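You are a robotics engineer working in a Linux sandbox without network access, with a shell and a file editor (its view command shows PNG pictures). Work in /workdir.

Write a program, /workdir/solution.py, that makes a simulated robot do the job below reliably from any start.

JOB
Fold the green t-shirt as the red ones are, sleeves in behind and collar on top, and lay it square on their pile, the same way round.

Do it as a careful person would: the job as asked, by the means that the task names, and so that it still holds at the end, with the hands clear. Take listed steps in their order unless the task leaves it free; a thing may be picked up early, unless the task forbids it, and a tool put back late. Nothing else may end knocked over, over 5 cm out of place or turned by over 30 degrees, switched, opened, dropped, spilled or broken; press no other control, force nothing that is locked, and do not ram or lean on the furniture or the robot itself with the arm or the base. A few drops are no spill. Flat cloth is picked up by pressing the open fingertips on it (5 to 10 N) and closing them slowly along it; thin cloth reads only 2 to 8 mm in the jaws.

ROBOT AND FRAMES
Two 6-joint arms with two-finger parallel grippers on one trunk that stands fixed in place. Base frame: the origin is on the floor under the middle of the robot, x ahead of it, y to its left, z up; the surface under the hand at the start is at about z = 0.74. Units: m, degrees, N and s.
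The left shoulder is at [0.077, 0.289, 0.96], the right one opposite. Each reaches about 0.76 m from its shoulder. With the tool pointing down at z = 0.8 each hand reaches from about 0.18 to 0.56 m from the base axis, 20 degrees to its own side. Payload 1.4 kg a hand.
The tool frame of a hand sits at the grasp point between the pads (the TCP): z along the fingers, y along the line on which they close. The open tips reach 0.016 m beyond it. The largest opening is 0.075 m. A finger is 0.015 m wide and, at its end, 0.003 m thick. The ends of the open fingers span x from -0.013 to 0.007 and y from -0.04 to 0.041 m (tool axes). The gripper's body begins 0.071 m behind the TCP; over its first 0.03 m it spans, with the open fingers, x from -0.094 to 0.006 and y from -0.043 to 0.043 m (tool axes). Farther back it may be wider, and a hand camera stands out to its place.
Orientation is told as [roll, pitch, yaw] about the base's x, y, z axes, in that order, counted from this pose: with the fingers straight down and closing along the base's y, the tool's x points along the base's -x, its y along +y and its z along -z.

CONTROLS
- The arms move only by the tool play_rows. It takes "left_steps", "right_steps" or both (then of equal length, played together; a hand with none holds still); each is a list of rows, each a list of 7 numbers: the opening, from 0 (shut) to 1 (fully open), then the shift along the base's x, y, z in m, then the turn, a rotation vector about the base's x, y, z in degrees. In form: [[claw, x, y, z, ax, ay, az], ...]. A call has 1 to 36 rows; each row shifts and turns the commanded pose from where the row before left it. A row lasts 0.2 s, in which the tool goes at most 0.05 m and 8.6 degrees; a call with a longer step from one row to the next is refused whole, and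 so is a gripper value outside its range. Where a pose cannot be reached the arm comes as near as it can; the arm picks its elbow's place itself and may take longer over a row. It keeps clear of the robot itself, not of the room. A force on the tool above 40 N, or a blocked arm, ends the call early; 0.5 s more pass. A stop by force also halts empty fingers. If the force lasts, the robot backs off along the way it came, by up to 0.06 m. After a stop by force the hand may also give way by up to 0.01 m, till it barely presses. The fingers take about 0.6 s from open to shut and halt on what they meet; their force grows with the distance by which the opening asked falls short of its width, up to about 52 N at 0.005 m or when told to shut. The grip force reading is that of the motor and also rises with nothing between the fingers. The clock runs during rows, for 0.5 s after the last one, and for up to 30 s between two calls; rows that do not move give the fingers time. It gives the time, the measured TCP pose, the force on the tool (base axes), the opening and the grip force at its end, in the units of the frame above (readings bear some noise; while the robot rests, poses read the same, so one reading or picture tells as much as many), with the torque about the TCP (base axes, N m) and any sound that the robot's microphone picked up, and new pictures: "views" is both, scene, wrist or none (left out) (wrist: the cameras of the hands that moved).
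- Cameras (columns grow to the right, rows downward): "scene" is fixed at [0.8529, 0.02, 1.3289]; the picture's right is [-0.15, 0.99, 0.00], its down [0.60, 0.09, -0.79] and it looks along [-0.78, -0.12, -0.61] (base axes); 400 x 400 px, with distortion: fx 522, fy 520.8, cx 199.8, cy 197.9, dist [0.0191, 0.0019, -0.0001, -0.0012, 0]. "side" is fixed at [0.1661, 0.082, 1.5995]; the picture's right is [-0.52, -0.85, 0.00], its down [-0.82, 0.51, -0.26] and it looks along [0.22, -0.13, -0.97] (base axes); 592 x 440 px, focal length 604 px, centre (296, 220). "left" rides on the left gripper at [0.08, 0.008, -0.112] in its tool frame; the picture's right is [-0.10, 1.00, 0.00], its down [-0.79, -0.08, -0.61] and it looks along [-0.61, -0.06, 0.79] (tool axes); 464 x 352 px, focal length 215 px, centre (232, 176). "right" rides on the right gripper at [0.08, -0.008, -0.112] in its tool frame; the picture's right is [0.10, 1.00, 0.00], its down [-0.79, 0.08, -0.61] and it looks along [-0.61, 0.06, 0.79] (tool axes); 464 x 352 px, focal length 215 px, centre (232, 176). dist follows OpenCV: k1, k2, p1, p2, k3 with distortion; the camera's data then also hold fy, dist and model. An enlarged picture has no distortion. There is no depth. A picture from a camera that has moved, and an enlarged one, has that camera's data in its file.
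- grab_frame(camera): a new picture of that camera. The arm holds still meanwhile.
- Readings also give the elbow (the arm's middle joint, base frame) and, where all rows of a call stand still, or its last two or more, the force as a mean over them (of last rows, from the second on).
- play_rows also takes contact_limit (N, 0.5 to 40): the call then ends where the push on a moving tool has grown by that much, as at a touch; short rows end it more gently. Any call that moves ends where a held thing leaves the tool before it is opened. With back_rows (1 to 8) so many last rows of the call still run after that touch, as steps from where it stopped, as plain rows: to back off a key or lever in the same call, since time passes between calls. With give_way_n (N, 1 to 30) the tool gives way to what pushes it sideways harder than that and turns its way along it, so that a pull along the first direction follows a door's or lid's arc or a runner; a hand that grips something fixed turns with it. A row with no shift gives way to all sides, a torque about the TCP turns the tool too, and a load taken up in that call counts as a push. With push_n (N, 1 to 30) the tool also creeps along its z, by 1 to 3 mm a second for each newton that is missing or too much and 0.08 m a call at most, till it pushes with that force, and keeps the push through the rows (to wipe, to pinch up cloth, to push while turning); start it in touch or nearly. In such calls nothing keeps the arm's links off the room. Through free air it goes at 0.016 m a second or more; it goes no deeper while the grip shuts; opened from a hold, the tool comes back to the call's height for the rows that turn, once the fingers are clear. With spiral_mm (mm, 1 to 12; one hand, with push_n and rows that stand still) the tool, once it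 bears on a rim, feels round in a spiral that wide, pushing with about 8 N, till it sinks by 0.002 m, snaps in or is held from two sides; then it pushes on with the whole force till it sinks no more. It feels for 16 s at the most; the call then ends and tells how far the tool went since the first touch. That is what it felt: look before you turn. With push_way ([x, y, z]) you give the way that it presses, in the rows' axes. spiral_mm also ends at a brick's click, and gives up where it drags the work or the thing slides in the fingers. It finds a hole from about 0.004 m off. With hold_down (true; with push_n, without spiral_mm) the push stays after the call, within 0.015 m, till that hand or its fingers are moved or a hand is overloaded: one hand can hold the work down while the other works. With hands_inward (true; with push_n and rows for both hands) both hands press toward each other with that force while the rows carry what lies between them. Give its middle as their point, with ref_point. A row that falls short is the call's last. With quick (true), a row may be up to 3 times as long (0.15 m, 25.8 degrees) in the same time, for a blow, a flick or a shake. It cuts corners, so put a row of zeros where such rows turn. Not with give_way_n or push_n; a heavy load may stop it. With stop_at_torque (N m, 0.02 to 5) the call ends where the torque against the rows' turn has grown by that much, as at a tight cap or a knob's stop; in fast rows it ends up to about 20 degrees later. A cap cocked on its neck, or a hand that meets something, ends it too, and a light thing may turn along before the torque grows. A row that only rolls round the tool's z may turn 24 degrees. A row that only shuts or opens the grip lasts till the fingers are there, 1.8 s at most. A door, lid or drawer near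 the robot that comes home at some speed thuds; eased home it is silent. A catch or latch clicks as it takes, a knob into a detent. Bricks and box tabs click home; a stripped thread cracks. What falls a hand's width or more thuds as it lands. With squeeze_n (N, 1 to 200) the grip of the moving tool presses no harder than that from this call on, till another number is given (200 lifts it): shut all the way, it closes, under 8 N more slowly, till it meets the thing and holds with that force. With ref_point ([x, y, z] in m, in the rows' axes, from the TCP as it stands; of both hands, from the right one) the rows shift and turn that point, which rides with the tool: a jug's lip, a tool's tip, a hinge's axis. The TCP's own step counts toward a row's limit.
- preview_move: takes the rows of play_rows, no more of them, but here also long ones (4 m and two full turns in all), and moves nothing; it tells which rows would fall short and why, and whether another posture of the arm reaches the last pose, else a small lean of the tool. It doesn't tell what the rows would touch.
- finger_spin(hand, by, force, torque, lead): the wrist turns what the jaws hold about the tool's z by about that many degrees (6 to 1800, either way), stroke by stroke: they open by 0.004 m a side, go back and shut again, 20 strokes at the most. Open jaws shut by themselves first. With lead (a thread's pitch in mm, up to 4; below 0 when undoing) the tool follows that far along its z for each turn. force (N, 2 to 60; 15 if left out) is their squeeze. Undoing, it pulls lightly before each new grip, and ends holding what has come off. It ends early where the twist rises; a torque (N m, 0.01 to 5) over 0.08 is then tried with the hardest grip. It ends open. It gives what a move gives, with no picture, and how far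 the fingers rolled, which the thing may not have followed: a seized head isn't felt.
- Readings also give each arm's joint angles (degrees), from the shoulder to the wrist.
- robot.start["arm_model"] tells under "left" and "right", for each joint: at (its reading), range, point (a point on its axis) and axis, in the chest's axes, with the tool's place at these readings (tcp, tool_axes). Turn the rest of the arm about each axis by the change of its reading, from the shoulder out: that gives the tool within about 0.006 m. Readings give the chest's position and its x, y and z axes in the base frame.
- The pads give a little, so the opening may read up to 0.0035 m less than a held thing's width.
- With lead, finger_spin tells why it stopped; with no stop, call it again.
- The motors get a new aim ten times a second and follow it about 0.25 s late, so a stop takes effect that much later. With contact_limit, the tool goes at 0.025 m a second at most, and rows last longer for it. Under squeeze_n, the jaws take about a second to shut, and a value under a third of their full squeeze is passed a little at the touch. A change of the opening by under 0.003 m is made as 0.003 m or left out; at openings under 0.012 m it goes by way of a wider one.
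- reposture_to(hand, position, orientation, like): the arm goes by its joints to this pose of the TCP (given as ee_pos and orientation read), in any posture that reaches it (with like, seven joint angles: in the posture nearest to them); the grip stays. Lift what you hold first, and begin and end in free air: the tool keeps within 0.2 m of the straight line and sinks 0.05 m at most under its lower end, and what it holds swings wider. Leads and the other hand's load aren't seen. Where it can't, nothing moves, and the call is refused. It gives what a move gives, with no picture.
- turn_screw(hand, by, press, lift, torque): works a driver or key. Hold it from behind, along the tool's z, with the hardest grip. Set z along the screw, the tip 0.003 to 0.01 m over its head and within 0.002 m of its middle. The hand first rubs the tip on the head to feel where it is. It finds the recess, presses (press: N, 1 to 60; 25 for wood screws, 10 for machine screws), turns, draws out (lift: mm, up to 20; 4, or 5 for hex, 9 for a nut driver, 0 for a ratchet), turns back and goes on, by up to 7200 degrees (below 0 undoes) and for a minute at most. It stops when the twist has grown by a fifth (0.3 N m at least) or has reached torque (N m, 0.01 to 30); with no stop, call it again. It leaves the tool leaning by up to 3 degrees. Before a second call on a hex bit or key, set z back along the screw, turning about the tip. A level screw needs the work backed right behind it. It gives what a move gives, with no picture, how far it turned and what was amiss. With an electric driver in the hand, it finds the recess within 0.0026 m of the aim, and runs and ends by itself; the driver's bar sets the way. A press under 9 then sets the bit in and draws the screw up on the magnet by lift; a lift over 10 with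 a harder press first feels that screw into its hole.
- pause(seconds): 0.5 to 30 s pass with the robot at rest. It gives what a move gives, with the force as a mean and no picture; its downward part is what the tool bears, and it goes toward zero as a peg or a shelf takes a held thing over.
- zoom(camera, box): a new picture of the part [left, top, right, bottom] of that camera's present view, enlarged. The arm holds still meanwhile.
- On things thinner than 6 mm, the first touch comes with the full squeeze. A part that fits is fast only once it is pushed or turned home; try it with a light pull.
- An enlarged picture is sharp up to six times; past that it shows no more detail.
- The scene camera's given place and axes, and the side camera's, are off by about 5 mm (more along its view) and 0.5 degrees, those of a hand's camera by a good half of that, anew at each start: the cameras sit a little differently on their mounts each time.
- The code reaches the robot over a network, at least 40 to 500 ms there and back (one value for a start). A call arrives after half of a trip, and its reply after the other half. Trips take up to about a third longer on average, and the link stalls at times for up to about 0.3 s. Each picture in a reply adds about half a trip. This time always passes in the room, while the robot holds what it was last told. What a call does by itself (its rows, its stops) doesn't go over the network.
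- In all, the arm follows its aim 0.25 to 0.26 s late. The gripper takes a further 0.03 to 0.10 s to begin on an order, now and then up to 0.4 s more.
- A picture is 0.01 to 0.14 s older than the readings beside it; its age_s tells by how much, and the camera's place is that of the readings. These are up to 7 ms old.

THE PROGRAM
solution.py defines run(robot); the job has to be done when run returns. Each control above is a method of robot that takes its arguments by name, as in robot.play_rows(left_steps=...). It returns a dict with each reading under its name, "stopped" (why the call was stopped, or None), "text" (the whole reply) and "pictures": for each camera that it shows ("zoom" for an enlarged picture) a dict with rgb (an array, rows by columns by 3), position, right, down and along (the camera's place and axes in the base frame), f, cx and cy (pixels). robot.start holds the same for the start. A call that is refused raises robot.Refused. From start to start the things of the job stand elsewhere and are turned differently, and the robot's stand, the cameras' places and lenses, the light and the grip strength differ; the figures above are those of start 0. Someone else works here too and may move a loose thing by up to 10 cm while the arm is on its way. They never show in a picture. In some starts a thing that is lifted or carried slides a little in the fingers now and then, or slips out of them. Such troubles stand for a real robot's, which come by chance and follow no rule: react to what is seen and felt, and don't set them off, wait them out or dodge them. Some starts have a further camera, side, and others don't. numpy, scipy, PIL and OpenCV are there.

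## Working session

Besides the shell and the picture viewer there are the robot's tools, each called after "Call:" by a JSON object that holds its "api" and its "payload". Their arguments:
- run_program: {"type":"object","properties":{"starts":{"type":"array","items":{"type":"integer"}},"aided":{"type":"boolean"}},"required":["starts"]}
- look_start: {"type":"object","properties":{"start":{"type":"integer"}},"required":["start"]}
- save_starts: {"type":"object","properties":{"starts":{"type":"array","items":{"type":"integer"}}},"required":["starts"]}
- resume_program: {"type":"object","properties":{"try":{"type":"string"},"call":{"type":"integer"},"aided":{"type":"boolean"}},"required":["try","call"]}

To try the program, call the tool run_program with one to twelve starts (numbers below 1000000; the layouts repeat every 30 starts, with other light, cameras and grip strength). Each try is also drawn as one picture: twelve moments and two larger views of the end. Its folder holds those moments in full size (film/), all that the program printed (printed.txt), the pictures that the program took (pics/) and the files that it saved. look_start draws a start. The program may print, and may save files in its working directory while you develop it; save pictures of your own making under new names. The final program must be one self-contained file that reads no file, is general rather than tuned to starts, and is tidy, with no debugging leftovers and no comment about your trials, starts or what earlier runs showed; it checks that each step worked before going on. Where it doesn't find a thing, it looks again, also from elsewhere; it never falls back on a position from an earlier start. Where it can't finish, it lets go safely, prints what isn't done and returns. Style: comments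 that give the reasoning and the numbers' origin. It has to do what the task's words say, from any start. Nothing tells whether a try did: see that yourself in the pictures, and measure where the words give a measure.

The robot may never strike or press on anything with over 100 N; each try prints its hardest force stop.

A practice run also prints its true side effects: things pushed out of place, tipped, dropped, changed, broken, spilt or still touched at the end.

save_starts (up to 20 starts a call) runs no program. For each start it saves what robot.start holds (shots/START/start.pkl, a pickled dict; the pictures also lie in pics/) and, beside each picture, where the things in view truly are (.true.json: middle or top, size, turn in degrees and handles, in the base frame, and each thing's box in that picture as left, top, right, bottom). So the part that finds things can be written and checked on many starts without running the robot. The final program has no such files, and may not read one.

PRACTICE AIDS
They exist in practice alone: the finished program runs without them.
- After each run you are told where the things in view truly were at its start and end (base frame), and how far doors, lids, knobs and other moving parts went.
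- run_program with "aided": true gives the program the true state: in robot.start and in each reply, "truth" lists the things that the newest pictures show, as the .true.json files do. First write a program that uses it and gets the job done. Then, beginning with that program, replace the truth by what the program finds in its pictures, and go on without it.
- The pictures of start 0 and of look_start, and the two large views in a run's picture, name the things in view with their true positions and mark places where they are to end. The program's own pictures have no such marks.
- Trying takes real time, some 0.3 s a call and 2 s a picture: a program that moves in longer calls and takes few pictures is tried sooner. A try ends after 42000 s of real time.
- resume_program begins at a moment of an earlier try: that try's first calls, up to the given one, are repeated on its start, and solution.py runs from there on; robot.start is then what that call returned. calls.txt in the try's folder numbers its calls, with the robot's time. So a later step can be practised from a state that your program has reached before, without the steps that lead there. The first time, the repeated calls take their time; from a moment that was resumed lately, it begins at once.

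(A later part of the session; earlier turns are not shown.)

```bash
cd /workdir; sed -n 248,372p src/f_job.py
```

```text
        corners = [lie.hem_corner(side) for side in (1, -1)]
        if any(p is None for p in corners) or lie.shows("hem+", "hem-") + lie.shows("side+", "side-") < 0.7:
            return False
        # With side 1 in the left hand, the shirt comes down with the same face up.
        pairs = (corners, corners[::-1]) if lie.print_shows() > 0.001 else (corners[::-1], corners)
        along = heading(corners[0] - corners[1])
        return any(self.pinch_and_lay({hand: self.corner_grip(corner, along, opening=EDGE_OPENING) for hand, corner in zip(HANDS, pair)},
                                      0.27, self.hem_lanes()) for pair in pairs if pair[0][1] > pair[1][1] - 0.1)

    def turn_over(self, lie):
        """Turns the face-up shirt over by one of its fold lines, so that the side beyond falls on its back."""
        places = {"left": np.array([0.016, FOLD_LINE + 0.022]), "right": np.array([0.382, FOLD_LINE + 0.005])}
        if abs(wrap(lie.yaw + 90)) > 35 or lie.print_shows() < 0.001:
            return False
        fits = {hand: lie.near(place) for hand, place in places.items()}
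        points = {hand: fits[hand].world(place) for hand, place in places.items()}
        span = norm(points["left"] - points["right"])
        trace("turn_over?", round(lie.print_shows(), 4), [round(float(f.share), 2) for f in fits.values()], round(span, 3), points)
        if min(fit.share for fit in fits.values()) < 0.78 or span < 0.27:
            return False
        # The hem is open. One finger goes down beside it, so that front and back are both pushed into
        # the jaws, where they read 3 mm or more; the front alone reads 2 mm.
        grips = {"left": Grip(points["left"], fits["left"].yaw + 90, 15, opening=EDGE_OPENING, least=0.0026 if self.misses < 2 else 0.001),
                 "right": Grip(points["right"], fits["right"].yaw, 90)}
        return self.pinch_and_lay(grips, 0.345, [Lane((max(0.275, self.front + 0.025) + more, self.middle), 0, 0.33) for more in (0, 0.025)])

    def fold(self, grips, ends, arc, leans, turns, stroking=()):
        """Carries the pinched edge over an arc to `ends` and lets it go there. The arc is given as pairs of the
        way gone and the height, both as shares of the whole way. Meanwhile the hands turn, and their tips swing back."""
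        chords = {hand: ends[hand][:2] - grip.xy for hand, grip in grips.items()}
        travel = unit(sum(chords.values()))

        def arcs(starts):
            return {hand: [(at(starts[hand].xy + chord * gone, TABLE + (ends[hand][2] - TABLE) * min(1, 0.4 + 2 * gone) + norm(chord) * high),
                            turns.get(hand, 0) * min(1, gone * 1.2),
                            grips[hand].tilt * way(grips[hand].yaw) - travel * leans.get(hand, 0) * max(0, gone * 1.5 - 0.5))
                           for gone, high in arc]
                    for hand, chord in chords.items()}
        spots = self.plan(grips, arcs(grips))
        if not spots:
            trace("no plan", {h: g.xy for h, g in grips.items()})
            return False
        self.pinch(spots)
        stations = arcs(spots)
        if any(q is None for hand, spot in spots.items() for q in self.route(spot, stations[hand])):
            stations = arcs(grips)
        self.carry(spots, stations, 0.14)
        trace("folded", {h: (self.rig.tip(h), ends[h], float(self.rig.width(h))) for h in spots})
        snap(self.rig, "fold", ("scene", "side") + HANDS)
        self.let_go(spots, stations, 0.03 * travel, stroking)
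        return True

    def near_fold(self, lie):
        """The line of the first fold, as a Box with its origin at the hem; None if it isn't there or isn't straight."""
        rim = lie.local(self.top.rim)
        near = rim[(turned(self.top.normals, -lie.yaw)[:, 1] < -0.9) & (rim[:, 0] > 0.04) & (rim[:, 0] < 0.37) & (rim[:, 1] < 0)]
        if len(near) < 40 or abs(wrap(lie.yaw + 90)) > 30:
            return None
        slope, offset = np.polyfit(*near.T, 1)
        rough = np.std(near[:, 1] - offset - slope * near[:, 0])
        trace("near fold", round(offset, 3), round(offset + 0.4 * slope, 3), "rough", round(rough, 4), "print", round(lie.print_shows(), 4))
        if rough > 0.005 or max(abs(offset + FOLD_LINE), abs(offset + 0.4 * slope + FOLD_LINE)) > 0.03:
            return None
        return Box(lie.world([0, offset]), lie.yaw + math.degrees(math.atan(slope)), (0, 0))

    def fold_far_side(self, lie):
        """Folds the far side and its sleeve onto the back, square to the near fold. Each is held by an edge, and
        the hand turns as that edge has to: the sleeve would otherwise go on pointing away, and end doubled back."""
        edge, tip = self.near_fold(lie), lie.sleeve_tip(1)
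        if edge is None or tip is None:
            return False
        inset = 0.016 + 0.003 * min(self.misses, 2)
        hem = Grip(lie.near(HEM_CORNER).world(HEM_CORNER + [0.02, -inset]), lie.yaw, 45, opening=EDGE_OPENING)
        sleeve = Box(tip, lie.near(SLEEVE_TIP).yaw, (0, 0))
        cuff, shoulder = unit(CUFF - SLEEVE_TIP), unit(SHOULDER_SEAM - SLEEVE_TIP)
        for along, inward in ((cuff, shoulder), (shoulder, cuff)):
            yaw = sleeve.yaw + heading(along)
            grips = {"left": hem, "right": Grip(sleeve.world(0.018 * along + (inset - 0.003) * inward), yaw, 30, opening=EDGE_OPENING, strict=0)}
            ends = {}
            for hand, slack, height in (("left", 0.005, 0.015), ("right", 0.018, 0.025)):
                # Each ends at its mirror image in the fold, a little short so as not to drag the shirt, and taut along it.
                u, v = edge.local(grips[hand].xy)
                ends[hand] = at(edge.world([u - 0.004 * SIDE[hand], 2 * STRIP_WIDTH - v + slack]), TABLE + height)
            trace("sleeve", along is cuff, round(wrap(yaw, 180)), round(2 * wrap(edge.yaw - yaw, 180)))
            if self.fold(grips, ends, FLAP_ARC, {"left": 40}, {"right": 2 * wrap(edge.yaw - yaw, 180)}, ["right"]):
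                return True
        return False

    def outline_box(self, yaw):
        """The rectangle that the folded shirt fills, turned about `yaw`; None if it has no four sides."""
        top = self.top
        off = wrap(np.degrees(np.arctan2(top.normals[:, 1], top.normals[:, 0])) - yaw, 90)
        box = Box(top.rim.mean(0), yaw + off[(np.abs(off[:, None] - off) < 8).sum(1).argmax()], (0, 0))
        for _ in range(4):
            rim, out = box.local(top.rim), turned(top.normals, -box.yaw)
            sides = [rim[out @ way(90 * k) > 0.9] for k in range(4)]
            if min(map(len, sides)) < 8:
                return None
            ahead, left, behind, right = (np.median(side[:, k % 2]) for k, side in enumerate(sides))
            # The turn that fits all four sides best.
            along, beside = np.vstack([turned(side - side.mean(0), -90 * k - 90) for k, side in enumerate(sides)]).T
            box = Box(box.world([(ahead + behind) / 2, (left + right) / 2]), box.yaw + math.degrees(along @ beside / (along @ along)),
                      (ahead - behind, left - right))
        trace("box", box.centre, round(box.yaw, 1), box.size, "out", round(-box.depth(top.rim).min(), 3), "in", round(box.depth(top.rim).max(), 3), "creases", round(top.creases(box) * 1e4, 1))
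        return box

    def fold_in_half(self, strip):
        """Folds the collar's end over to the hem by its two corners. They are only 15 cm
        apart, so each hand leans toward its own side and the two pass each other."""
        rim = strip.local(self.top.rim)
        end = rim[np.abs(rim[:, 0] - strip.size[0] / 2 + 0.05) < 0.02, 1]
        apart = max(0.14, np.ptp(end) - 0.026 - 0.008 * min(self.misses, 2))
        corners = [np.array([rim[np.abs(rim[:, 1] - v + 0.004 * np.sign(v)) < 0.006, 0].max(initial=0) - 0.011, v])
                   for v in (end.min() + end.max()) / 2 + np.array([-apart, apart]) / 2]
        for pair, tilt in itertools.product((corners, corners[::-1]), (30, 36)):
            grips = {hand: Grip(strip.world(corner), strip.yaw + 90 - 90 * SIDE[hand], 15, opening=0.45, tilt=tilt) for hand, corner in zip(HANDS, pair)}
            # The hands can't turn over with the cloth, which so runs on ahead of them in a bend that takes up 9 cm.
            # Towing will shift the upper half by some 6 mm to the far side.
            ends = {hand: at(strip.world(corner * [-1, 1] + [0.093, -0.006]), TABLE + 0.045) for hand, corner in zip(HANDS, pair)}
            if self.fold(grips, ends, HALF_ARC, {}, {}):
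                return True
        return False

    def bundle(self):
        """The shirt folded in half, as a Box from the fold to the collar's tips, whose yaw points to the collar;
```

```bash
cd /workdir; cat src/e_work.py
```

```text
# ---------------------------------------------------------------- the work place

# Postures for the first look round: high, low and far, with the wrist turned
# each way, so that every joint's offset shows. They keep within 0.47 m of the
# robot's middle, since walls aren't known yet, and the hands 0.25 m apart.
LOOK_ROUND = np.array([
    [22, 10, 89, 79, 90, 6], [18, 24, 80, 70, 90, 30], [4, 10, 70, 85, 70, 100], [4, 30, 60, 86, 90, 110],
    [-10, 25, 70, 80, 65, 90], [-22, 8, 88, 82, 90, 35], [0, -11, 91, 80, 90, 0], [8, 40, 56, 60, 90, 0],
    [15, 22, 94, 60, 100, -35], [20, 10, 70, 85, 110, -70], [10, 20, 65, 85, 120, -90], [10, 30, 60, 86, 90, -110],
    [-15, 23, 76, 72, 90, -40], [20, 5, 88, 84, 90, 20]], float)
PRESS = 7           # N on the cloth, the middle of what the task names
HOVER = 0.08        # the fingertips travel this high, clear of a heap
OPENING = 0.4       # 30 mm, which gathers a small fold and not a bunch
UPRIGHT = (0, 0)
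PILE_TOP = TABLE + 0.042
PILE_FACE = TABLE + 0.032    # the height at which the upper shirt is widest
# Ways to leave the cloth, row by row: the share of the drawing off, and the rise. The jaws open in the first two.
LIFT_OFF = [(0, 0.001), (0, 0.002), (0.15, 0.004), (0.6, 0.012), (1, 0.035), (1, 0.07), (1, 0.11)]
STROKE = [(0, 0), (0, 0), (0.1, 0), (0.55, -0.002), (1, -0.002), (1.45, 0), (1.85, 0.006), (2.15, 0.03), (2.15, 0.07), (2.15, 0.11)]


class Outlooks:
    """The postures from which a hand can look at the table, to choose from."""

    def __init__(self, rig, hand, sample):
        self.rig, self.hand, shapes = rig, hand, []
        for out, z in itertools.product((0.2, 0.28, 0.36, 0.44, 0.52), (0.92, 0.99, 1.06, 1.13)):
            q = rig.reach(hand, at(SHOULDER[hand] + [out, 0, 0], z), 0)
            wrists = [(90, 0), (90, 45), (90, -45), (90, 90), (90, -90), (65, 90), (115, -90), (45, 90), (135, -90)]
            shapes += [np.r_[0, q[1:4], wrist] for wrist in wrists if q is not None]
        p0, R0 = forward(hand, sample.q)
        poses = [forward(hand, q) for q in shapes]
        C = np.array([p + R @ R0.T @ (sample.C - p0) for p, R in poses]) - SHOULDER[hand]
        R = np.array([R @ R0.T @ sample.R for _, R in poses])
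        swings = np.arange(-70, 71, 10)
        self.q = np.vstack([np.add(shapes, [swing, 0, 0, 0, 0, 0]) for swing in swings])
        self.C = np.vstack([C @ rz(-SIDE[hand] * swing).T for swing in swings]) + SHOULDER[hand]
        self.R = np.vstack([rz(-SIDE[hand] * swing) @ R for swing in swings])
        self.K = sample.K
        self.free = cv2.erode(cv2.fillPoly(np.ones_like(sample.free), [View.GRIPPER], 0), disc(14), borderValue=0)

    def best(self, xy, have, other):
        """The posture that adds most to how well the points are seen, and how well that is."""
        sight = np.c_[xy, np.full(len(xy), TABLE)] - self.C[:, None]
        h = sight @ self.R @ self.K.T
        u, v = np.moveaxis((h[..., :2] / np.maximum(h[..., 2:], 0.01)).astype(int), -1, 0)
        well = self.free[v.clip(0, len(self.free) - 1), u.clip(0, self.free.shape[1] - 1)] * (h[..., 2] > 0)
        well = np.maximum(have, well * (0.5 + 0.5 / (1 + 2 * (sight[..., :2]**2).sum(2) / sight[..., 2]**2)))
        travel = np.abs(self.q - self.rig.aim[self.hand]).max(1)
        for k in np.argsort(travel / 3000 - well.mean(1)):
            if self.rig.allowed(self.hand, self.q[k]) and gap({self.hand: self.q[k], OTHER[self.hand]: other}) > 0.1:
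                return self.q[k], well[k]
        raise Trouble("no place to look from")


class Bench:
    """The robot at its table: looking, pinching and carrying."""

    def __init__(self, robot):
        self.rig = Rig(robot)
        self.misses = 0     # pinches in a row that have failed

    def look_round(self):
        """Calibrates the arms and finds the table, the pile and the shirt."""
        rig = self.rig
        rig.reset(dict.fromkeys(HANDS, LOOK_ROUND[0]))
        views = []
        for q in LOOK_ROUND:
            rig.move({hand: [q] for hand in HANDS}, 0.45, dict.fromkeys(HANDS, OPENING), rest=1)
            views += [rig.view(hand) for hand in HANDS]
        count = rig.calibrate(views + [rig.view(name) for name in ("scene", "side") if name in rig.robot.start["pictures"]])
        self.size_up(views)
        # The look round keeps close to the robot, and may miss the table's end beyond the pile.
        self.outlooks = {hand: Outlooks(rig, hand, next(v for v in views if v.camera == hand)) for hand in HANDS}
        beyond = Box(self.pile.centre, 0, (0.45, 0.55)) if self.pile else Box(self.table.centre, self.table.yaw, self.table.size + 0.3)
        views += self.views_of(area(beyond, 0.08), HANDS)
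        self.size_up(views)
        if self.pile is None:
            raise Trouble("the pile of red shirts is nowhere to be seen")
        corners = self.table.corners()
        low, high = np.maximum(corners.min(0) - 0.1, (-0.1, -0.95)), np.minimum(corners.max(0) + 0.1, (0.95, 0.8))
        self.grid = Grid((low + high) / 2, (high - low) / 2, 0.003)
        self.top = TopView(views, self.grid, slant=1)
        trace("room", count, rig.shift, vars(self.table), vars(self.pile), views=views, x=rig.calibration.x, table=self.table, pile=self.pile)

    def size_up(self, views):
        rig = self.rig
        self.table = find_table(views)
        self.pile = find_pile(views, Grid((0.5, 0), (0.6, 1), 0.004), PILE_FACE)
        rig.block, rig.walls = self.pile and (self.pile, PILE_TOP), []
        # A wall may stand at any side of the table but those which the robot reaches over.
        for k in range(4):
            normal = way(self.table.yaw + 90 * k)
            point = self.table.centre - normal * self.table.size[k % 2] / 2
            if min((SHOULDER[hand][:2] - point) @ normal for hand in HANDS) > 0.2:
                rig.walls.append((point, normal))

    def touch_table(self, hands):
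        """Pictures leave the fingertips' height some millimetres in doubt; a touch settles it."""
        rig, spots = self.rig, {}
        xy = self.grid.xy[::8, ::8].reshape(-1, 2).astype(float)
        room = np.minimum(self.table.depth(xy), -self.pile.depth(xy))
        room = np.minimum(room, norm(xy - self.top.outline.mean(0)) - 0.17)
        for hand in hands:
            merit = np.minimum(room, 0.12) - 0.3 * norm(xy - SHOULDER[hand][:2] - [0.33, -0.08 * SIDE[hand]])
            for k in np.argsort(-merit)[:40:4]:
                found = self.plan({hand: Grip(xy[k], heading(xy[k] - SHOULDER[hand][:2]), 30)}, {hand: [(at(xy[k], TABLE + HOVER), 0, UPRIGHT)]})
                if found and room[k] > 0.03:
                    spots.update(found)
                    break
        if len(spots) == 2 and gap({hand: spot.above(0) for hand, spot in spots.items()}) < 0.06:
            for hand in hands:
                self.touch_table([hand])
        elif spots:
            rig.travel({**self.idle(), **{hand: spot.above(HOVER) for hand, spot in spots.items()}})
            rig.move({hand: [spot.above(0.025)] for hand, spot in spots.items()})
            rig.move({hand: [spot.above(-0.018)] for hand, spot in spots.items()}, 0.025, rest=1)
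            for hand, spot in spots.items():
                miss = rig.tip(hand)[2] - rig.tip(hand, spot.above(0))[2]
                trace("touch", hand, spot.xy, spot.tilt, miss)
                rig.shift[hand][2] -= np.clip(miss, -0.015, 0.015)
            rig.move({hand: [spot.above(HOVER)] for hand, spot in spots.items()}, 0.35)

    def views_of(self, xy, hands):
        """Pictures from where the points xy are seen best."""
        rig, views, well = self.rig, [], np.zeros(len(xy))
        for _ in range(3):
            postures = dict(rig.aim, **{hand: PARKED for hand in hands})
            for hand in sorted(hands, key=lambda hand: norm(xy.mean(0) - SHOULDER[hand][:2])):
                postures[hand], well = self.outlooks[hand].best(xy, well, postures[OTHER[hand]])
            rig.travel({hand: postures[hand] for hand in hands}, dict.fromkeys(hands, OPENING), rest=1)
            views += [rig.view(hand) for hand in hands]
            if (well > 0).mean() > 0.95:
                break
        return views

    def look(self, xy, hands=HANDS, z=TABLE + 0.003, tag="look", whole=True):
        """A top view of the shirt, which is expected about the points xy.
        With `whole`, the hands go on to where its outline leaves their pictures."""
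        views = self.views_of(xy, hands)
        top = TopView(views, self.grid, z)
        if whole and top.area < 0.005:
            views += self.views_of(area(self.table, 0.12), HANDS)
            top = TopView(views, self.grid, z)
        if whole and len(top.unseen()) > 4:
            views += self.views_of(np.vstack([top.unseen()[::3], top.rim[::12]]), HANDS)
            top = TopView(views, self.grid, z)
        trace(tag, len(views), round(top.area, 4), views=views, outline=top.outline, z=z, tips={h: self.rig.tip(h) for h in HANDS})
        self.top = top
        return top

    def spots(self, hand, grip):
        """The ways in which a hand can stand for a grip, best first. The tilt is across the
        closing line, so that both tips lie on the cloth; beyond 40 degrees the camera would too."""
        out, found = heading(grip.xy - SHOULDER[hand][:2]), []
        for turn, half in itertools.product(np.linspace(-grip.stray, grip.stray, 2 * math.ceil(grip.stray / 15) + 1), (-180, 0, 180)):
            yaw = out + wrap(grip.yaw + turn - out, 180) + half
            if abs(yaw - out) > grip.wrist or grip.tilt and abs(wrap(yaw - grip.yaw)) > 90:
                continue
            tilt, _ = self.rig.least_tilt(hand, at(grip.xy, grip.z + 0.02), lambda tilt: stance(yaw, tilt * way(yaw)), grip.tilt, 40)
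            if tilt is not None:
                spot = Spot(self.rig, hand, grip, yaw, tilt + 2 * (tilt > grip.tilt), abs(turn) + tilt)
                found += [spot] * spot.possible()
        return sorted(found, key=lambda spot: spot.cost)

    def route(self, spot, stations):
        """Postures for stations, each a point, a turn since the pinch and a lean."""
        return [self.rig.reach(spot.hand, point, spot.yaw + turn, lean) for point, turn, lean in stations]

    def idle(self):
        """Where each arm waits while the other works: swung aside, unless it holds something."""
        rig = self.rig
        return {hand: rig.aim[hand] if rig.holds(hand) else
                next((q for q in (PARKED - [swing, 0, 0, 0, 0, 0] for swing in (35, 20)) if rig.allowed(hand, q)), PARKED) for hand in HANDS}

    def plan(self, grips, stations):
        """Spots for the grips from which the hands can go through their stations, or None."""
        options = []
        for hand, grip in grips.items():
            if self.table.depth(grip.xy) < 0.012:
                return None
            options.append([])
            for spot in self.spots(hand, grip)[:14]:
                route = self.route(spot, stations[hand])
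                if any(q is None for q in route):
                    continue
                point, turn, _ = stations[hand][-1]
                twist = max(0, abs(spot.yaw + turn - heading(point - SHOULDER[hand])) - WRIST_TURN)
                options[-1].append((spot.cost + grip.strict * twist, spot, [spot.above(HOVER), spot.above(0), *route]))
        for choice in sorted(itertools.product(*options), key=lambda choice: sum(cost for cost, _, _ in choice))[:80]:
            routes = {spot.hand: route for _, spot, route in choice}
            over = {**self.idle(), **{hand: route[0] for hand, route in routes.items()}}
            if gap(over) > CLEAR and self.rig.keep_clear(routes, over):
                return {spot.hand: spot for _, spot, _ in choice}
        return None

    def hover(self, spots):
        """Goes over the spots and moves them to where the hands' own cameras now show the cloth."""
        rig = self.rig
        rig.travel({**self.idle(), **{hand: spot.above(HOVER) for hand, spot in spots.items()}},
                   {hand: spot.grip.opening for hand, spot in spots.items()}, rest=1)
        views = {hand: rig.view(hand) for hand in spots}
        drifts = {hand: self.top.drift(views[hand], spot.xy) for hand, spot in spots.items()}
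        trace("hover", drifts, {h: rig.lag(h) for h in spots}, views=list(views.values()), marks=[s.xy for s in spots.values()], outline=self.top.outline)
        for hand, (shift, differs) in drifts.items():
            # In free air the arms end within 6 mm of their aim; far more would make the way down a blow.
            if norm(rig.lag(hand)) > 0.016:
                raise Trouble("a hand doesn't get over the cloth")
            # From so close by, the edges of a thick fold or a heap seem some centimetres out of
            # place. If a second look from above found the cloth there again, that is the reason.
            thick, unlike = self.top.z > TABLE + 0.01, max(norm(shift) / 0.025, differs / 0.12)
            if unlike > 1 + 0.6 * thick + self.misses:
                raise Miss("the cloth isn't where it was seen")
            if unlike < 1 and not thick:
                spots[hand] = spots[hand].moved(shift)

    def pinch(self, spots):
        """Presses the open fingertips on the cloth and closes them slowly along it."""
        rig, rows = self.rig, {}
        self.hover(spots)
        for hand, spot in spots.items():
            # The last steps are short, since a touch at more than 3 cm/s is a knock.
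            rows[hand] = [spot.above(height) for height in (0.05, 0.028, 0.015, 0.007, 0.002, -0.002)]
            push = strain(hand, rows[hand][-1], [0, 0, -PRESS])
            rows[hand] += [rows[hand][-1] + share * push for share in [0.2, 0.5, *np.linspace(0.75, 1.1, 7)]]
        closing = np.r_[[1] * 9, 0.75, 0.5, 0.25, 0, 0, 0]
        rig.play(rows, {hand: closing * spot.grip.opening for hand, spot in spots.items()})
        trace("pinched", {h: (rig.tip(h), s.xy, round(s.yaw), float(s.tilt), float(rig.width(h))) for h, s in spots.items()})
        # Over 15 mm is more than all the shirt's layers, so that something else is in the jaws.
        if not all(spot.grip.least <= rig.width(hand) < 0.015 for hand, spot in spots.items()):
            rig.play({hand: [spot.above(height) for height in (0, 0, 0.002, 0.006, 0.02, 0.05, HOVER)] for hand, spot in spots.items()},
                     {hand: spot.grip.opening for hand, spot in spots.items()})
            raise Miss("the fingers missed the cloth")

    def carry(self, spots, stations, speed):
        self.rig.move({hand: self.route(spot, stations[hand]) for hand, spot in spots.items()}, speed)

    def let_go(self, spots, stations, away, stroking=()):
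        """Opens at the last station, then draws the fingers off by `away` and up.
        Hands that are `stroking` first go on low, which draws the cloth flat."""
        ways = {hand: STROKE if hand in stroking else LIFT_OFF for hand in spots}
        rows, most = {}, max(map(len, ways.values()))
        for hand, spot in spots.items():
            point, turn, lean = stations[hand][-1]
            rows[hand] = [self.rig.aim[hand]]
            for share, rise in (ways[hand] + ways[hand][-1:] * most)[:most]:
                # The drawing off is given up where it would take the hand out of its room.
                fits = [q for q in self.route(spot, [(point + at(away * share * k, rise), turn, lean) for k in (1, 0)])
                        if q is not None and np.abs(q - rows[hand][-1]).max() < 22]
                rows[hand].append(fits[0] if fits else rows[hand][-1])
        count = next((n for n in (most, most - 1) if self.rig.keep_clear({hand: route[1:n + 1] for hand, route in rows.items()})), most - 2)
        self.rig.play({hand: route[1:count + 1] for hand, route in rows.items()}, {hand: spot.grip.opening for hand, spot in spots.items()})

    def stand_back(self):
        """Sets down whatever is held and parks both arms, however they were left.
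        A move that is refused doesn't keep the others from being made."""
        rig = self.rig
        drops = {hand: min(0, TABLE + 0.09 - rig.tip(hand)[2]) for hand in HANDS if rig.holds(hand)}
        with suppress(rig.robot.Refused):
            if drops:
                rig.shove(drops)
        with suppress(rig.robot.Refused):
            rig.shove(dict.fromkeys(HANDS, 0.005), 0.6)
            rig.shove({hand: max(0, TABLE + 0.16 - rig.tip(hand)[2]) for hand in HANDS})
        for hand in sorted(HANDS, key=lambda hand: -rig.tip(hand)[2]):
            with suppress(rig.robot.Refused):
                rig.reset({hand: PARKED})


class Grip:
    """A place to pinch, with the fingers closing across `yaw` or up to `stray` off that.
    `strict` says how bad it is if the wrist can't turn all the way with the cloth."""

    def __init__(self, xy, yaw, stray=90, z=TABLE, opening=OPENING, strict=0.5, tilt=0, least=0.001):
        self.xy, self.yaw, self.stray, self.z, self.opening, self.strict, self.tilt = xy, yaw, stray, z, opening, strict, tilt
        self.least = least
        self.wrist = 180 if tilt else WRIST_TURN + 5


class Spot:
    """A grip with the hand's stance over it."""

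    def __init__(self, rig, hand, grip, yaw, tilt, cost):
        self.rig, self.hand, self.grip, self.xy, self.yaw, self.tilt, self.cost = rig, hand, grip, grip.xy, yaw, tilt, cost

    def above(self, height):
        """The posture with the tips' lower corner (10 mm off their middle) so high above the point."""
        p = at(self.xy, self.grip.z + height + 0.01 * math.sin(math.radians(self.tilt)))
        most = self.tilt if height <= 0.02 else self.tilt + 12
        return self.rig.least_tilt(self.hand, p, lambda tilt: stance(self.yaw, tilt * way(self.yaw)), self.tilt, most)[1]

    def possible(self):
        return all(self.above(height) is not None for height in (0, -0.02, 0.02, 0.028, 0.05, HOVER))

    def moved(self, shift):
        """This spot shifted, as far as the arm can follow."""
        for share, more in itertools.product((1, 0.5), (0, 5)):
            spot = Spot(self.rig, self.hand, self.grip, self.yaw, self.tilt + more, self.cost)
            spot.xy = self.xy + share * shift
            if spot.possible():
                return spot
        return self
```

```bash
cd /workdir; cat src/a_arm.py src/c_rig.py
```

```text
import itertools
import math
import re
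from contextlib import suppress

import cv2
import numpy as np
from scipy.ndimage import gaussian_filter1d
from scipy.spatial.transform import Rotation

TABLE = 0.74        # height of the table top, as the task gives it
HANDS = ("left", "right")
SIDE = {"left": 1, "right": -1}
OTHER = {"left": "right", "right": "left"}


class Trouble(Exception):
    """A step did not work; the text says which."""


class Miss(Trouble):
    """The cloth was not taken up. It lies as it did, and the hands are above it."""


# ---------------------------------------------------------------- geometry

def rx(deg):
    c, s = math.cos(math.radians(deg)), math.sin(math.radians(deg))
    return np.array([[1, 0, 0], [0, c, -s], [0, s, c]])


def ry(deg):
    c, s = math.cos(math.radians(deg)), math.sin(math.radians(deg))
    return np.array([[c, 0, s], [0, 1, 0], [-s, 0, c]])


def rz(deg):
    c, s = math.cos(math.radians(deg)), math.sin(math.radians(deg))
    return np.array([[c, -s, 0], [s, c, 0], [0, 0, 1]])


def turned(points, deg):
    """Points in the plane, turned about the origin."""
    return np.asarray(points, float) @ rz(deg)[:2, :2].T


def heading(v):
    return math.degrees(math.atan2(v[1], v[0]))


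def way(deg):
    return turned([1, 0], deg)


def wrap(deg, period=360):
    return (deg + period / 2) % period - period / 2


def norm(v):
    return np.linalg.norm(v, axis=-1)


def unit(v):
    return v / (norm(v)[..., None] + 1e-12)


def at(xy, z):
    return np.array([xy[0], xy[1], z])


# ---------------------------------------------------------------- the arms
# Link sizes and joint ranges are those of robot.start["arm_model"], with its
# empty third joint left out. Both arms are alike but for the joints' signs.

LOW = np.array([-148, -88, 2, -88, 2, -118])
HIGH = np.array([173, 118, 175, 88, 178, 118])
UPPER_ARM = 0.264
FOREARM = np.array([0.245, 0, 0.06])
WRIST = 0.074
TOOL = np.array([0.044, 0, 0.1663])     # from the wrist's centre to the TCP
FLANGE = np.array([[0, 0, 1], [0, 1, 0], [-1, 0, 0]])
TIP = np.array([-0.003, 0, 0.016])      # from the TCP to the middle of the fingertips
CAMERA = np.array([0.08, 0, -0.112])    # from the TCP to the hand's camera
DOWN = np.diag([-1, 1, -1])             # tool axes with the fingers straight down
SHOULDER = {hand: np.array([0.06, 0.3 * SIDE[hand], 0.96]) for hand in HANDS}


def chain(hand, q):
    """Shoulder, elbow, both wrist joints and TCP, and the tool's axes."""
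    R = rz(-SIDE[hand] * q[0])
    shoulder = SHOULDER[hand] + 0.02 * R[:, 0]
    R = R @ ry(q[1])
    elbow = shoulder + UPPER_ARM * R[:, 2]
    R = R @ ry(q[2] - 90)
    wrist = elbow + R @ FOREARM
    R = R @ ry(q[3])
    centre = wrist + WRIST * R[:, 0]
    R = R @ rz(SIDE[hand] * (q[4] - 90)) @ rx(-SIDE[hand] * q[5]) @ FLANGE
    return np.array([shoulder, elbow, wrist, centre, centre + R @ TOOL]), R


def forward(hand, q):
    joints, R = chain(hand, q)
    return joints[-1], R


def inverse(hand, p, R):
    """Joint angles (elbow up) for a tool pose; None where the arm is too short."""
    w = p - R @ TOOL - SHOULDER[hand]
    azimuth = heading(w)
    M = rz(-azimuth) @ R @ FLANGE.T
    pitch = (math.atan2(-M[2, 0], M[0, 0]) + math.pi / 2) % math.tau - math.pi / 2
    out = math.hypot(w[0], w[1]) - 0.02 - WRIST * math.cos(pitch)
    up = w[2] + WRIST * math.sin(pitch)
    d, fore = math.hypot(out, up), math.hypot(*FOREARM)
    if not 0.03 < d < UPPER_ARM + fore:
        return None
    lift = math.atan2(out, up) - math.acos((UPPER_ARM**2 + d * d - fore**2) / (2 * UPPER_ARM * d))
    bend = math.acos((d * d - UPPER_ARM**2 - fore**2) / (2 * UPPER_ARM * fore))
    bend += math.atan2(FOREARM[2], FOREARM[0])
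    s = SIDE[hand]
    return np.degrees([-s * math.radians(azimuth), lift, bend, pitch - lift - bend + math.pi / 2,
                       math.pi / 2 + s * math.asin(max(-1, min(1, M[1, 0]))),
                       -s * math.atan2(-M[1, 2], M[1, 1])])


def lever(hand, q):
    """How hard the arm's own weight turns each joint, about 1 at full stretch."""
    (shoulder, elbow, wrist, _, tcp), R = chain(hand, q)
    out = rz(-SIDE[hand] * q[0])[:, 0]
    mass = tcp - R @ [0.044, 0, 0.09]
    return np.array([0, (mass + 0.5 * elbow - 1.5 * shoulder) @ out / 0.5, (mass - elbow) @ out / 0.3,
                     (mass - wrist) @ out / 0.15, math.cos(math.radians(q[4])), 0])


# Balls (tool axes, radius) round the fingers, the housing and the camera.
GRIPPER_BALLS = np.array([
    [0, 0, 0.01, 0.02], [0, 0.035, -0.045, 0.018], [0, -0.035, -0.045, 0.018], [-0.044, 0, -0.11, 0.054],
    [-0.005, 0.045, -0.09, 0.02], [-0.005, -0.045, -0.09, 0.02], [-0.085, 0.045, -0.095, 0.011],
    [-0.085, -0.045, -0.095, 0.011], [0.085, 0, -0.12, 0.025]])


def body(hand, q):
    """Balls (centres, radii) that cover the gripper, the wrist, the arm back to
    the shoulder and, last, the motor that stands out from the wrist."""
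    (shoulder, elbow, wrist, centre, tcp), R = chain(hand, q)
    motor = centre + 0.065 * rz(-SIDE[hand] * q[0]) @ ry(q[1] + q[2] + q[3] - 90)[:, 2]
    arm = [centre, *np.linspace(wrist, elbow, 5), *np.linspace(elbow, shoulder, 5)[1:], motor]
    return np.vstack([tcp + GRIPPER_BALLS[:, :3] @ R.T, arm]), np.r_[GRIPPER_BALLS[:, 3], [0.06] * 10, 0.028]


def gap(postures):
    """The least distance between the two arms."""
    (a, a_radii), (b, b_radii) = (body(hand, postures[hand]) for hand in HANDS)
    return (norm(a[:, None] - b) - a_radii[:, None] - b_radii).min()


def strain(hand, q, force):
    """How far beyond q the motors must aim for the fingertips to push with `force`.
    The joints are springs: 80 N m a radian in the arm, 10 in the wrist."""
    def tip(q):
        p, R = forward(hand, q)
        return p + R @ TIP
    travel = np.array([tip(q + step) - tip(q) for step in np.eye(6) * 0.01]) / math.radians(0.01)
    return np.degrees(travel @ force / [80, 80, 80, 10, 10, 10])


# ---------------------------------------------------------------- moving

# The platform that bears the arms: its front, top and half width, and how far each ball
# of `body` must keep from it. These are the bounds at which preview_move objects.
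PLATFORM = np.array([0.175, 0.93, 0.45])
PLATFORM_MARGINS = np.array([0.025, 0, 0, 0.072, 0, 0, 0, 0, 0.016, 0.072, 0.05, 0.05, 0.05, 0])
WRIST_TURN = 105    # the last joint's range, less what its offset may take
CLEAR = 0.02        # the gap between the arms below which the robot may refuse to go on
PARKED = np.array([-5, -5, 95, 80, 90, 0], float)      # high, drawn in, before its own shoulder


def stance(yaw, lean):
    """Tool axes for fingers closing across `yaw`, their tips swung toward `lean` by its length in degrees."""
    return Rotation.from_rotvec([lean[1], -lean[0], 0], degrees=True).as_matrix() @ rz(yaw) @ DOWN


class Rig:
    """The robot with its calibration. Postures (q) are joint readings;
    poses are the true place of the fingertips and the tool's true axes."""

    def __init__(self, robot):
        self.robot, self.reply = robot, robot.start
        self.calibration = Calibration()
        self.shift = {hand: np.zeros(3) for hand in HANDS}
        self.aim = {hand: self.posture(hand) for hand in HANDS}     # what the motors were last told
        self.doubt = 0                                              # how far off that may be
        self.grip = {hand: float(self.width(hand) > 0.02) for hand in HANDS}
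        self.walls = []     # pairs of a point on the wall and its normal into the room
        self.block = None   # the pile's Box and the height of its top

    def posture(self, hand):
        return np.delete(self.reply[hand + "_joint angles"], 2)

    def width(self, hand):
        return self.reply[hand + "_gripper_width"]

    def holds(self, hand):
        """Shut fingers read 0 with nothing between them, and 1 mm or more with a single hem."""
        return self.grip[hand] == 0 and self.width(hand) > 0.0006

    def pose(self, hand, q=None):
        q = self.posture(hand) if q is None else q
        p, R = forward(hand, q + self.calibration.offset(hand, q))
        return p + R @ TIP + self.shift[hand], R

    def tip(self, hand, q=None):
        return self.pose(hand, q)[0]

    def allowed(self, hand, q):
        """Inside the joints' ranges, short of the straight elbow (where small steps
        swing the joints), off the robot's own platform, the table and the pile, and 3 cm off the walls."""
        if (q < LOW + 2.5).any() or (q > HIGH - 2.5).any() or q[2] < 33:
            return False
        centres, radii = body(hand, q)
        beyond = (np.c_[centres[:, 0], centres[:, 2], np.abs(centres[:, 1])] - PLATFORM)[:len(PLATFORM_MARGINS)]
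        beyond[8, 1] += 0.06    # the camera is let closer to the platform's top
        if (norm(beyond.clip(0)) + beyond.max(1).clip(None, 0) < PLATFORM_MARGINS).any():
            return False
        if (centres[3:, 2] - radii[3:]).min() < min(TABLE, centres[0, 2]):
            return False
        if self.block and ((self.block[0].depth(centres) > -radii) & (centres[:, 2] - radii < self.block[1]))[3:].any():
            return False
        return self.off_walls(centres, radii) > 0.03

    def off_walls(self, centres, radii):
        return min((((centres[:, :2] - point) @ normal - radii).min() for point, normal in self.walls), default=1)

    def solve(self, hand, p, R, bend=0):
        """The posture for a true pose, with the elbow at `bend` or more; or None."""
        q = inverse(hand, p - R @ TIP - self.shift[hand], R)
        if q is None:
            return None
        q = q - self.calibration.offset(hand, q)
        return q if q[2] >= bend and self.allowed(hand, q) else None

    def least_tilt(self, hand, p, axes, least, most, bend=0):
        """The least tilt for which `axes(tilt)` can be had at p, with its posture."""
        step = 8
        for tilt in np.r_[np.arange(least, most, step), most]:
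            q = self.solve(hand, p, axes(tilt), bend)
            if q is not None:
                while tilt > least and step > 1:
                    step /= 2
                    less = self.solve(hand, p, axes(tilt - step), bend)
                    tilt, q = (tilt, q) if less is None else (tilt - step, less)
                return tilt, q
        return None, None

    def reach(self, hand, p, yaw, lean=(0, 0)):
        """A posture for carrying, or None. `yaw` and `lean` are kept as far as the arm allows:
        far off the tips have to swing outward, and close to the robot inward. High up, where the
        hands move fast, the elbow stays bent if it can: a straight one makes friction read as force."""
        bends = (46, 0) if p[2] > TABLE + 0.2 else (0,)
        q = self.solve(hand, p, stance(yaw, lean), bends[0])
        if q is not None:
            return q
        out = heading(p - SHOULDER[hand])
        twist = np.clip(yaw - out, -WRIST_TURN, WRIST_TURN)
        for less, share, bend, most in itertools.product((0, 25), (1, 0.6, 0) if any(lean) else (0,), bends, (110, -30)):
            yaw, swing = out + twist - less * np.sign(twist), way(out) * np.sign(most)
            q = self.least_tilt(hand, p, lambda tilt: stance(yaw, np.multiply(lean, share) + tilt * swing), 0, abs(most), bend)[1]
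            if q is not None:
                return q
        return None

    def calibrate(self, views):
        count = self.calibration.fit(views)
        self.shift = {hand: self.calibration.shift(hand) for hand in HANDS}
        return count

    def view(self, camera):
        """A hand may go on moving for a second after its motors read at rest, and a picture
        is older than the place given with it. So it counts once the next shows the same."""
        picture = self.robot.grab_frame(camera=camera)["pictures"][camera]
        for _ in range(10 * (camera in HANDS)):
            before, picture = picture, self.robot.grab_frame(camera=camera)["pictures"][camera]
            if stir(before["rgb"], picture["rgb"]) < 0.5:
                break
            trace("moving", camera, stir(before["rgb"], picture["rgb"]))
        view = self.calibration.place(View(camera, picture, self.posture(camera) if camera in HANDS else None))
        for hand in set(HANDS) - {camera}:
            view.hide(*body(hand, self.posture(hand)))
        return view

    def rows(self, hand, postures, grips):
        poses = [forward(hand, q) for q in (self.aim[hand], *postures)]
        return [[float(grip), *(p1 - p0).tolist(), *Rotation.from_matrix(R1 @ R0.T).as_rotvec(degrees=True).tolist()]
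                for (p0, R0), (p1, R1), grip in zip(poses, poses[1:], grips)]

    def play(self, postures, grips=None):
        """Plays one row for each posture (hand -> list). Rows are steps, so one that falls short
        leaves the aim that much in doubt; past 12 mm in all, going on could end in a blow.
        A hand that has lost its cloth goes on; one that has met something does not."""
        count, first = len(next(iter(postures.values()))), 0
        grips = {hand: np.broadcast_to((grips or {}).get(hand, self.grip[hand]), count) for hand in postures}
        while first < count:
            last = min(first + 36, count)
            steps = {hand + "_steps": self.rows(hand, postures[hand][first:last], grips[hand][first:last]) for hand in postures}
            rows = np.vstack(list(steps.values()))
            length = max(norm(rows[:, 1:4]).max() / 0.0495, norm(rows[:, 4:]).max() / 8.5)
            if length > 3:
                raise Trouble("a step is too long")
            self.reply = self.robot.play_rows(quick=bool(length > 1), **steps)
            text, stopped = self.reply["text"], self.reply["stopped"]
            cut = re.search(r"(?:out of reach|stopped).*?row (\d+)", text)
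            first = first + max(1, int(cut[1])) if cut else last
            self.doubt += sum(float(short) + 0.002 for short in re.findall(r"short by ([\d.]+) m", text))
            for hand in postures:
                self.aim[hand] = self.posture(hand) if stopped else postures[hand][first - 1]
                self.grip[hand] = float(grips[hand][first - 1])
            if re.search("force|blocked", str(stopped)) or self.doubt > 0.012:
                raise Trouble("an arm was held up on its way")

    def reset(self, postures):
        """Sends the arms to postures outright and not in steps, so that their aim is known again."""
        for hand, q in postures.items():
            p, R = forward(hand, q)
            self.reply = self.robot.reposture_to(hand=hand, position=p.tolist(), like=np.insert(q, 2, 0).tolist(),
                                                 orientation=Rotation.from_matrix(R @ DOWN).as_euler("xyz", degrees=True).tolist())
            self.aim[hand] = self.posture(hand) if self.reply["stopped"] else q
            trace("reset", hand, self.posture(hand) - q)
        self.doubt = 0

    def shove(self, rises, grip=None):
        """Moves hands (hand -> m) straight up or down, from wherever they are."""
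        count = max(3, math.ceil(max(map(abs, rises.values())) / 0.02))
        self.grip.update({} if grip is None else dict.fromkeys(rises, grip))
        self.reply = self.robot.play_rows(**{hand + "_steps": [[self.grip[hand], 0, 0, float(rise) / count, 0, 0, 0]] * count
                                             for hand, rise in rises.items()})

    def lag(self, hand):
        """How far the fingertips are from where they were told to be."""
        return self.tip(hand, self.aim[hand]) - self.tip(hand)

    def spaced(self, routes, speed):
        """Routes (hand -> equally many postures) cut into rows at about `speed` m/s.
        The joints go straight from posture to posture, so they stay in their ranges."""
        if any(q is None for route in routes.values() for q in route):
            raise Trouble("a place on the way is out of reach")
        routes = {hand: np.array([self.aim[hand], *route]) for hand, route in routes.items()}
        knots = np.arange(len(next(iter(routes.values()))))
        fine = np.linspace(0, knots[-1], 4 * knots[-1] + 1)
        rows = np.full(len(fine) - 1, 1e-4)
        for hand, route in routes.items():
            poses = [forward(hand, q) for q in np.array([np.interp(fine, knots, joint) for joint in route.T]).T]
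            tips = np.array([p + R @ TIP for p, R in poses]) + self.shift[hand]
            shift, sinks = norm(np.diff(tips, axis=0)), -np.diff(tips[:, 2])
            # The last centimetres above the table go slowly, since a touch at over 3 cm/s is a knock.
            rows = np.maximum(rows, sinks / (0.2 * (0.03 + 3 * (tips[1:, 2] - TABLE - 0.005).clip(0))))
            turns = Rotation.from_matrix([R for _, R in poses])
            turn = np.degrees((turns[1:] * turns[:-1].inv()).magnitude())
            rows = np.maximum(rows, np.maximum(shift / (0.2 * speed), turn / min(20, max(8, 45 * speed))))
        clock = np.r_[0, np.cumsum(rows)]
        stops = np.interp(np.linspace(0, clock[-1], math.ceil(clock[-1]) + 1)[1:], clock, fine)
        return {hand: list(np.array([np.interp(stops, knots, joint) for joint in route.T]).T)
                for hand, route in routes.items()}

    def move(self, routes, speed=0.24, grips=None, rest=0):
        self.play({hand: path + path[-1:] * rest for hand, path in self.spaced(routes, speed).items()}, grips)

    def keep_clear(self, routes, start=None):
        """Whether the arms keep clear of each other and of the walls along the routes."""
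        def room(both):
            return min(gap(dict(zip(HANDS, both))), *(self.off_walls(*body(*arm)) for arm in zip(HANDS, both)))
        count = len(next(iter(routes.values())))
        start = dict(self.aim, **(start or {}))
        knots = np.stack([[start[hand], *routes.get(hand, [start[hand]] * count)] for hand in HANDS], 1)
        least = min(CLEAR, room(knots[0]) - 1e-6)
        return all(room(both) >= least for a, b in zip(knots, knots[1:])
                   for both in np.linspace(a, b, math.ceil(np.abs(b - a).max() / 12) + 1)[1:])

    def travel(self, goals, grips=None, rest=0):
        """Takes empty hands to postures: straight, one after the other, or by way of parking."""
        if self.doubt and not any(self.holds(hand) for hand in HANDS):
            self.reset(dict(self.aim))
        goals = dict(self.aim, **goals)
        ways = {}
        for hand, goal in goals.items():
            here, halfway = self.aim[hand], [(self.aim[hand] + goal) / 2]
            ways[hand] = [halfway + [goal], [goal, goal], [here, goal]] + [[PARKED, goal]] * (not self.holds(hand))
        for picks in sorted(itertools.product(*(range(len(ways[hand])) for hand in HANDS)), key=sum):
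            routes = {hand: ways[hand][pick] for hand, pick in zip(HANDS, picks)}
            routes = {hand: route for hand, route in routes.items() if np.abs(np.array(route) - self.aim[hand]).max() > 0}
            if not routes:
                return
            if self.keep_clear(routes):
                return self.move(routes, 0.45, grips, rest)
        raise Trouble("the arms are in each other's way")
```

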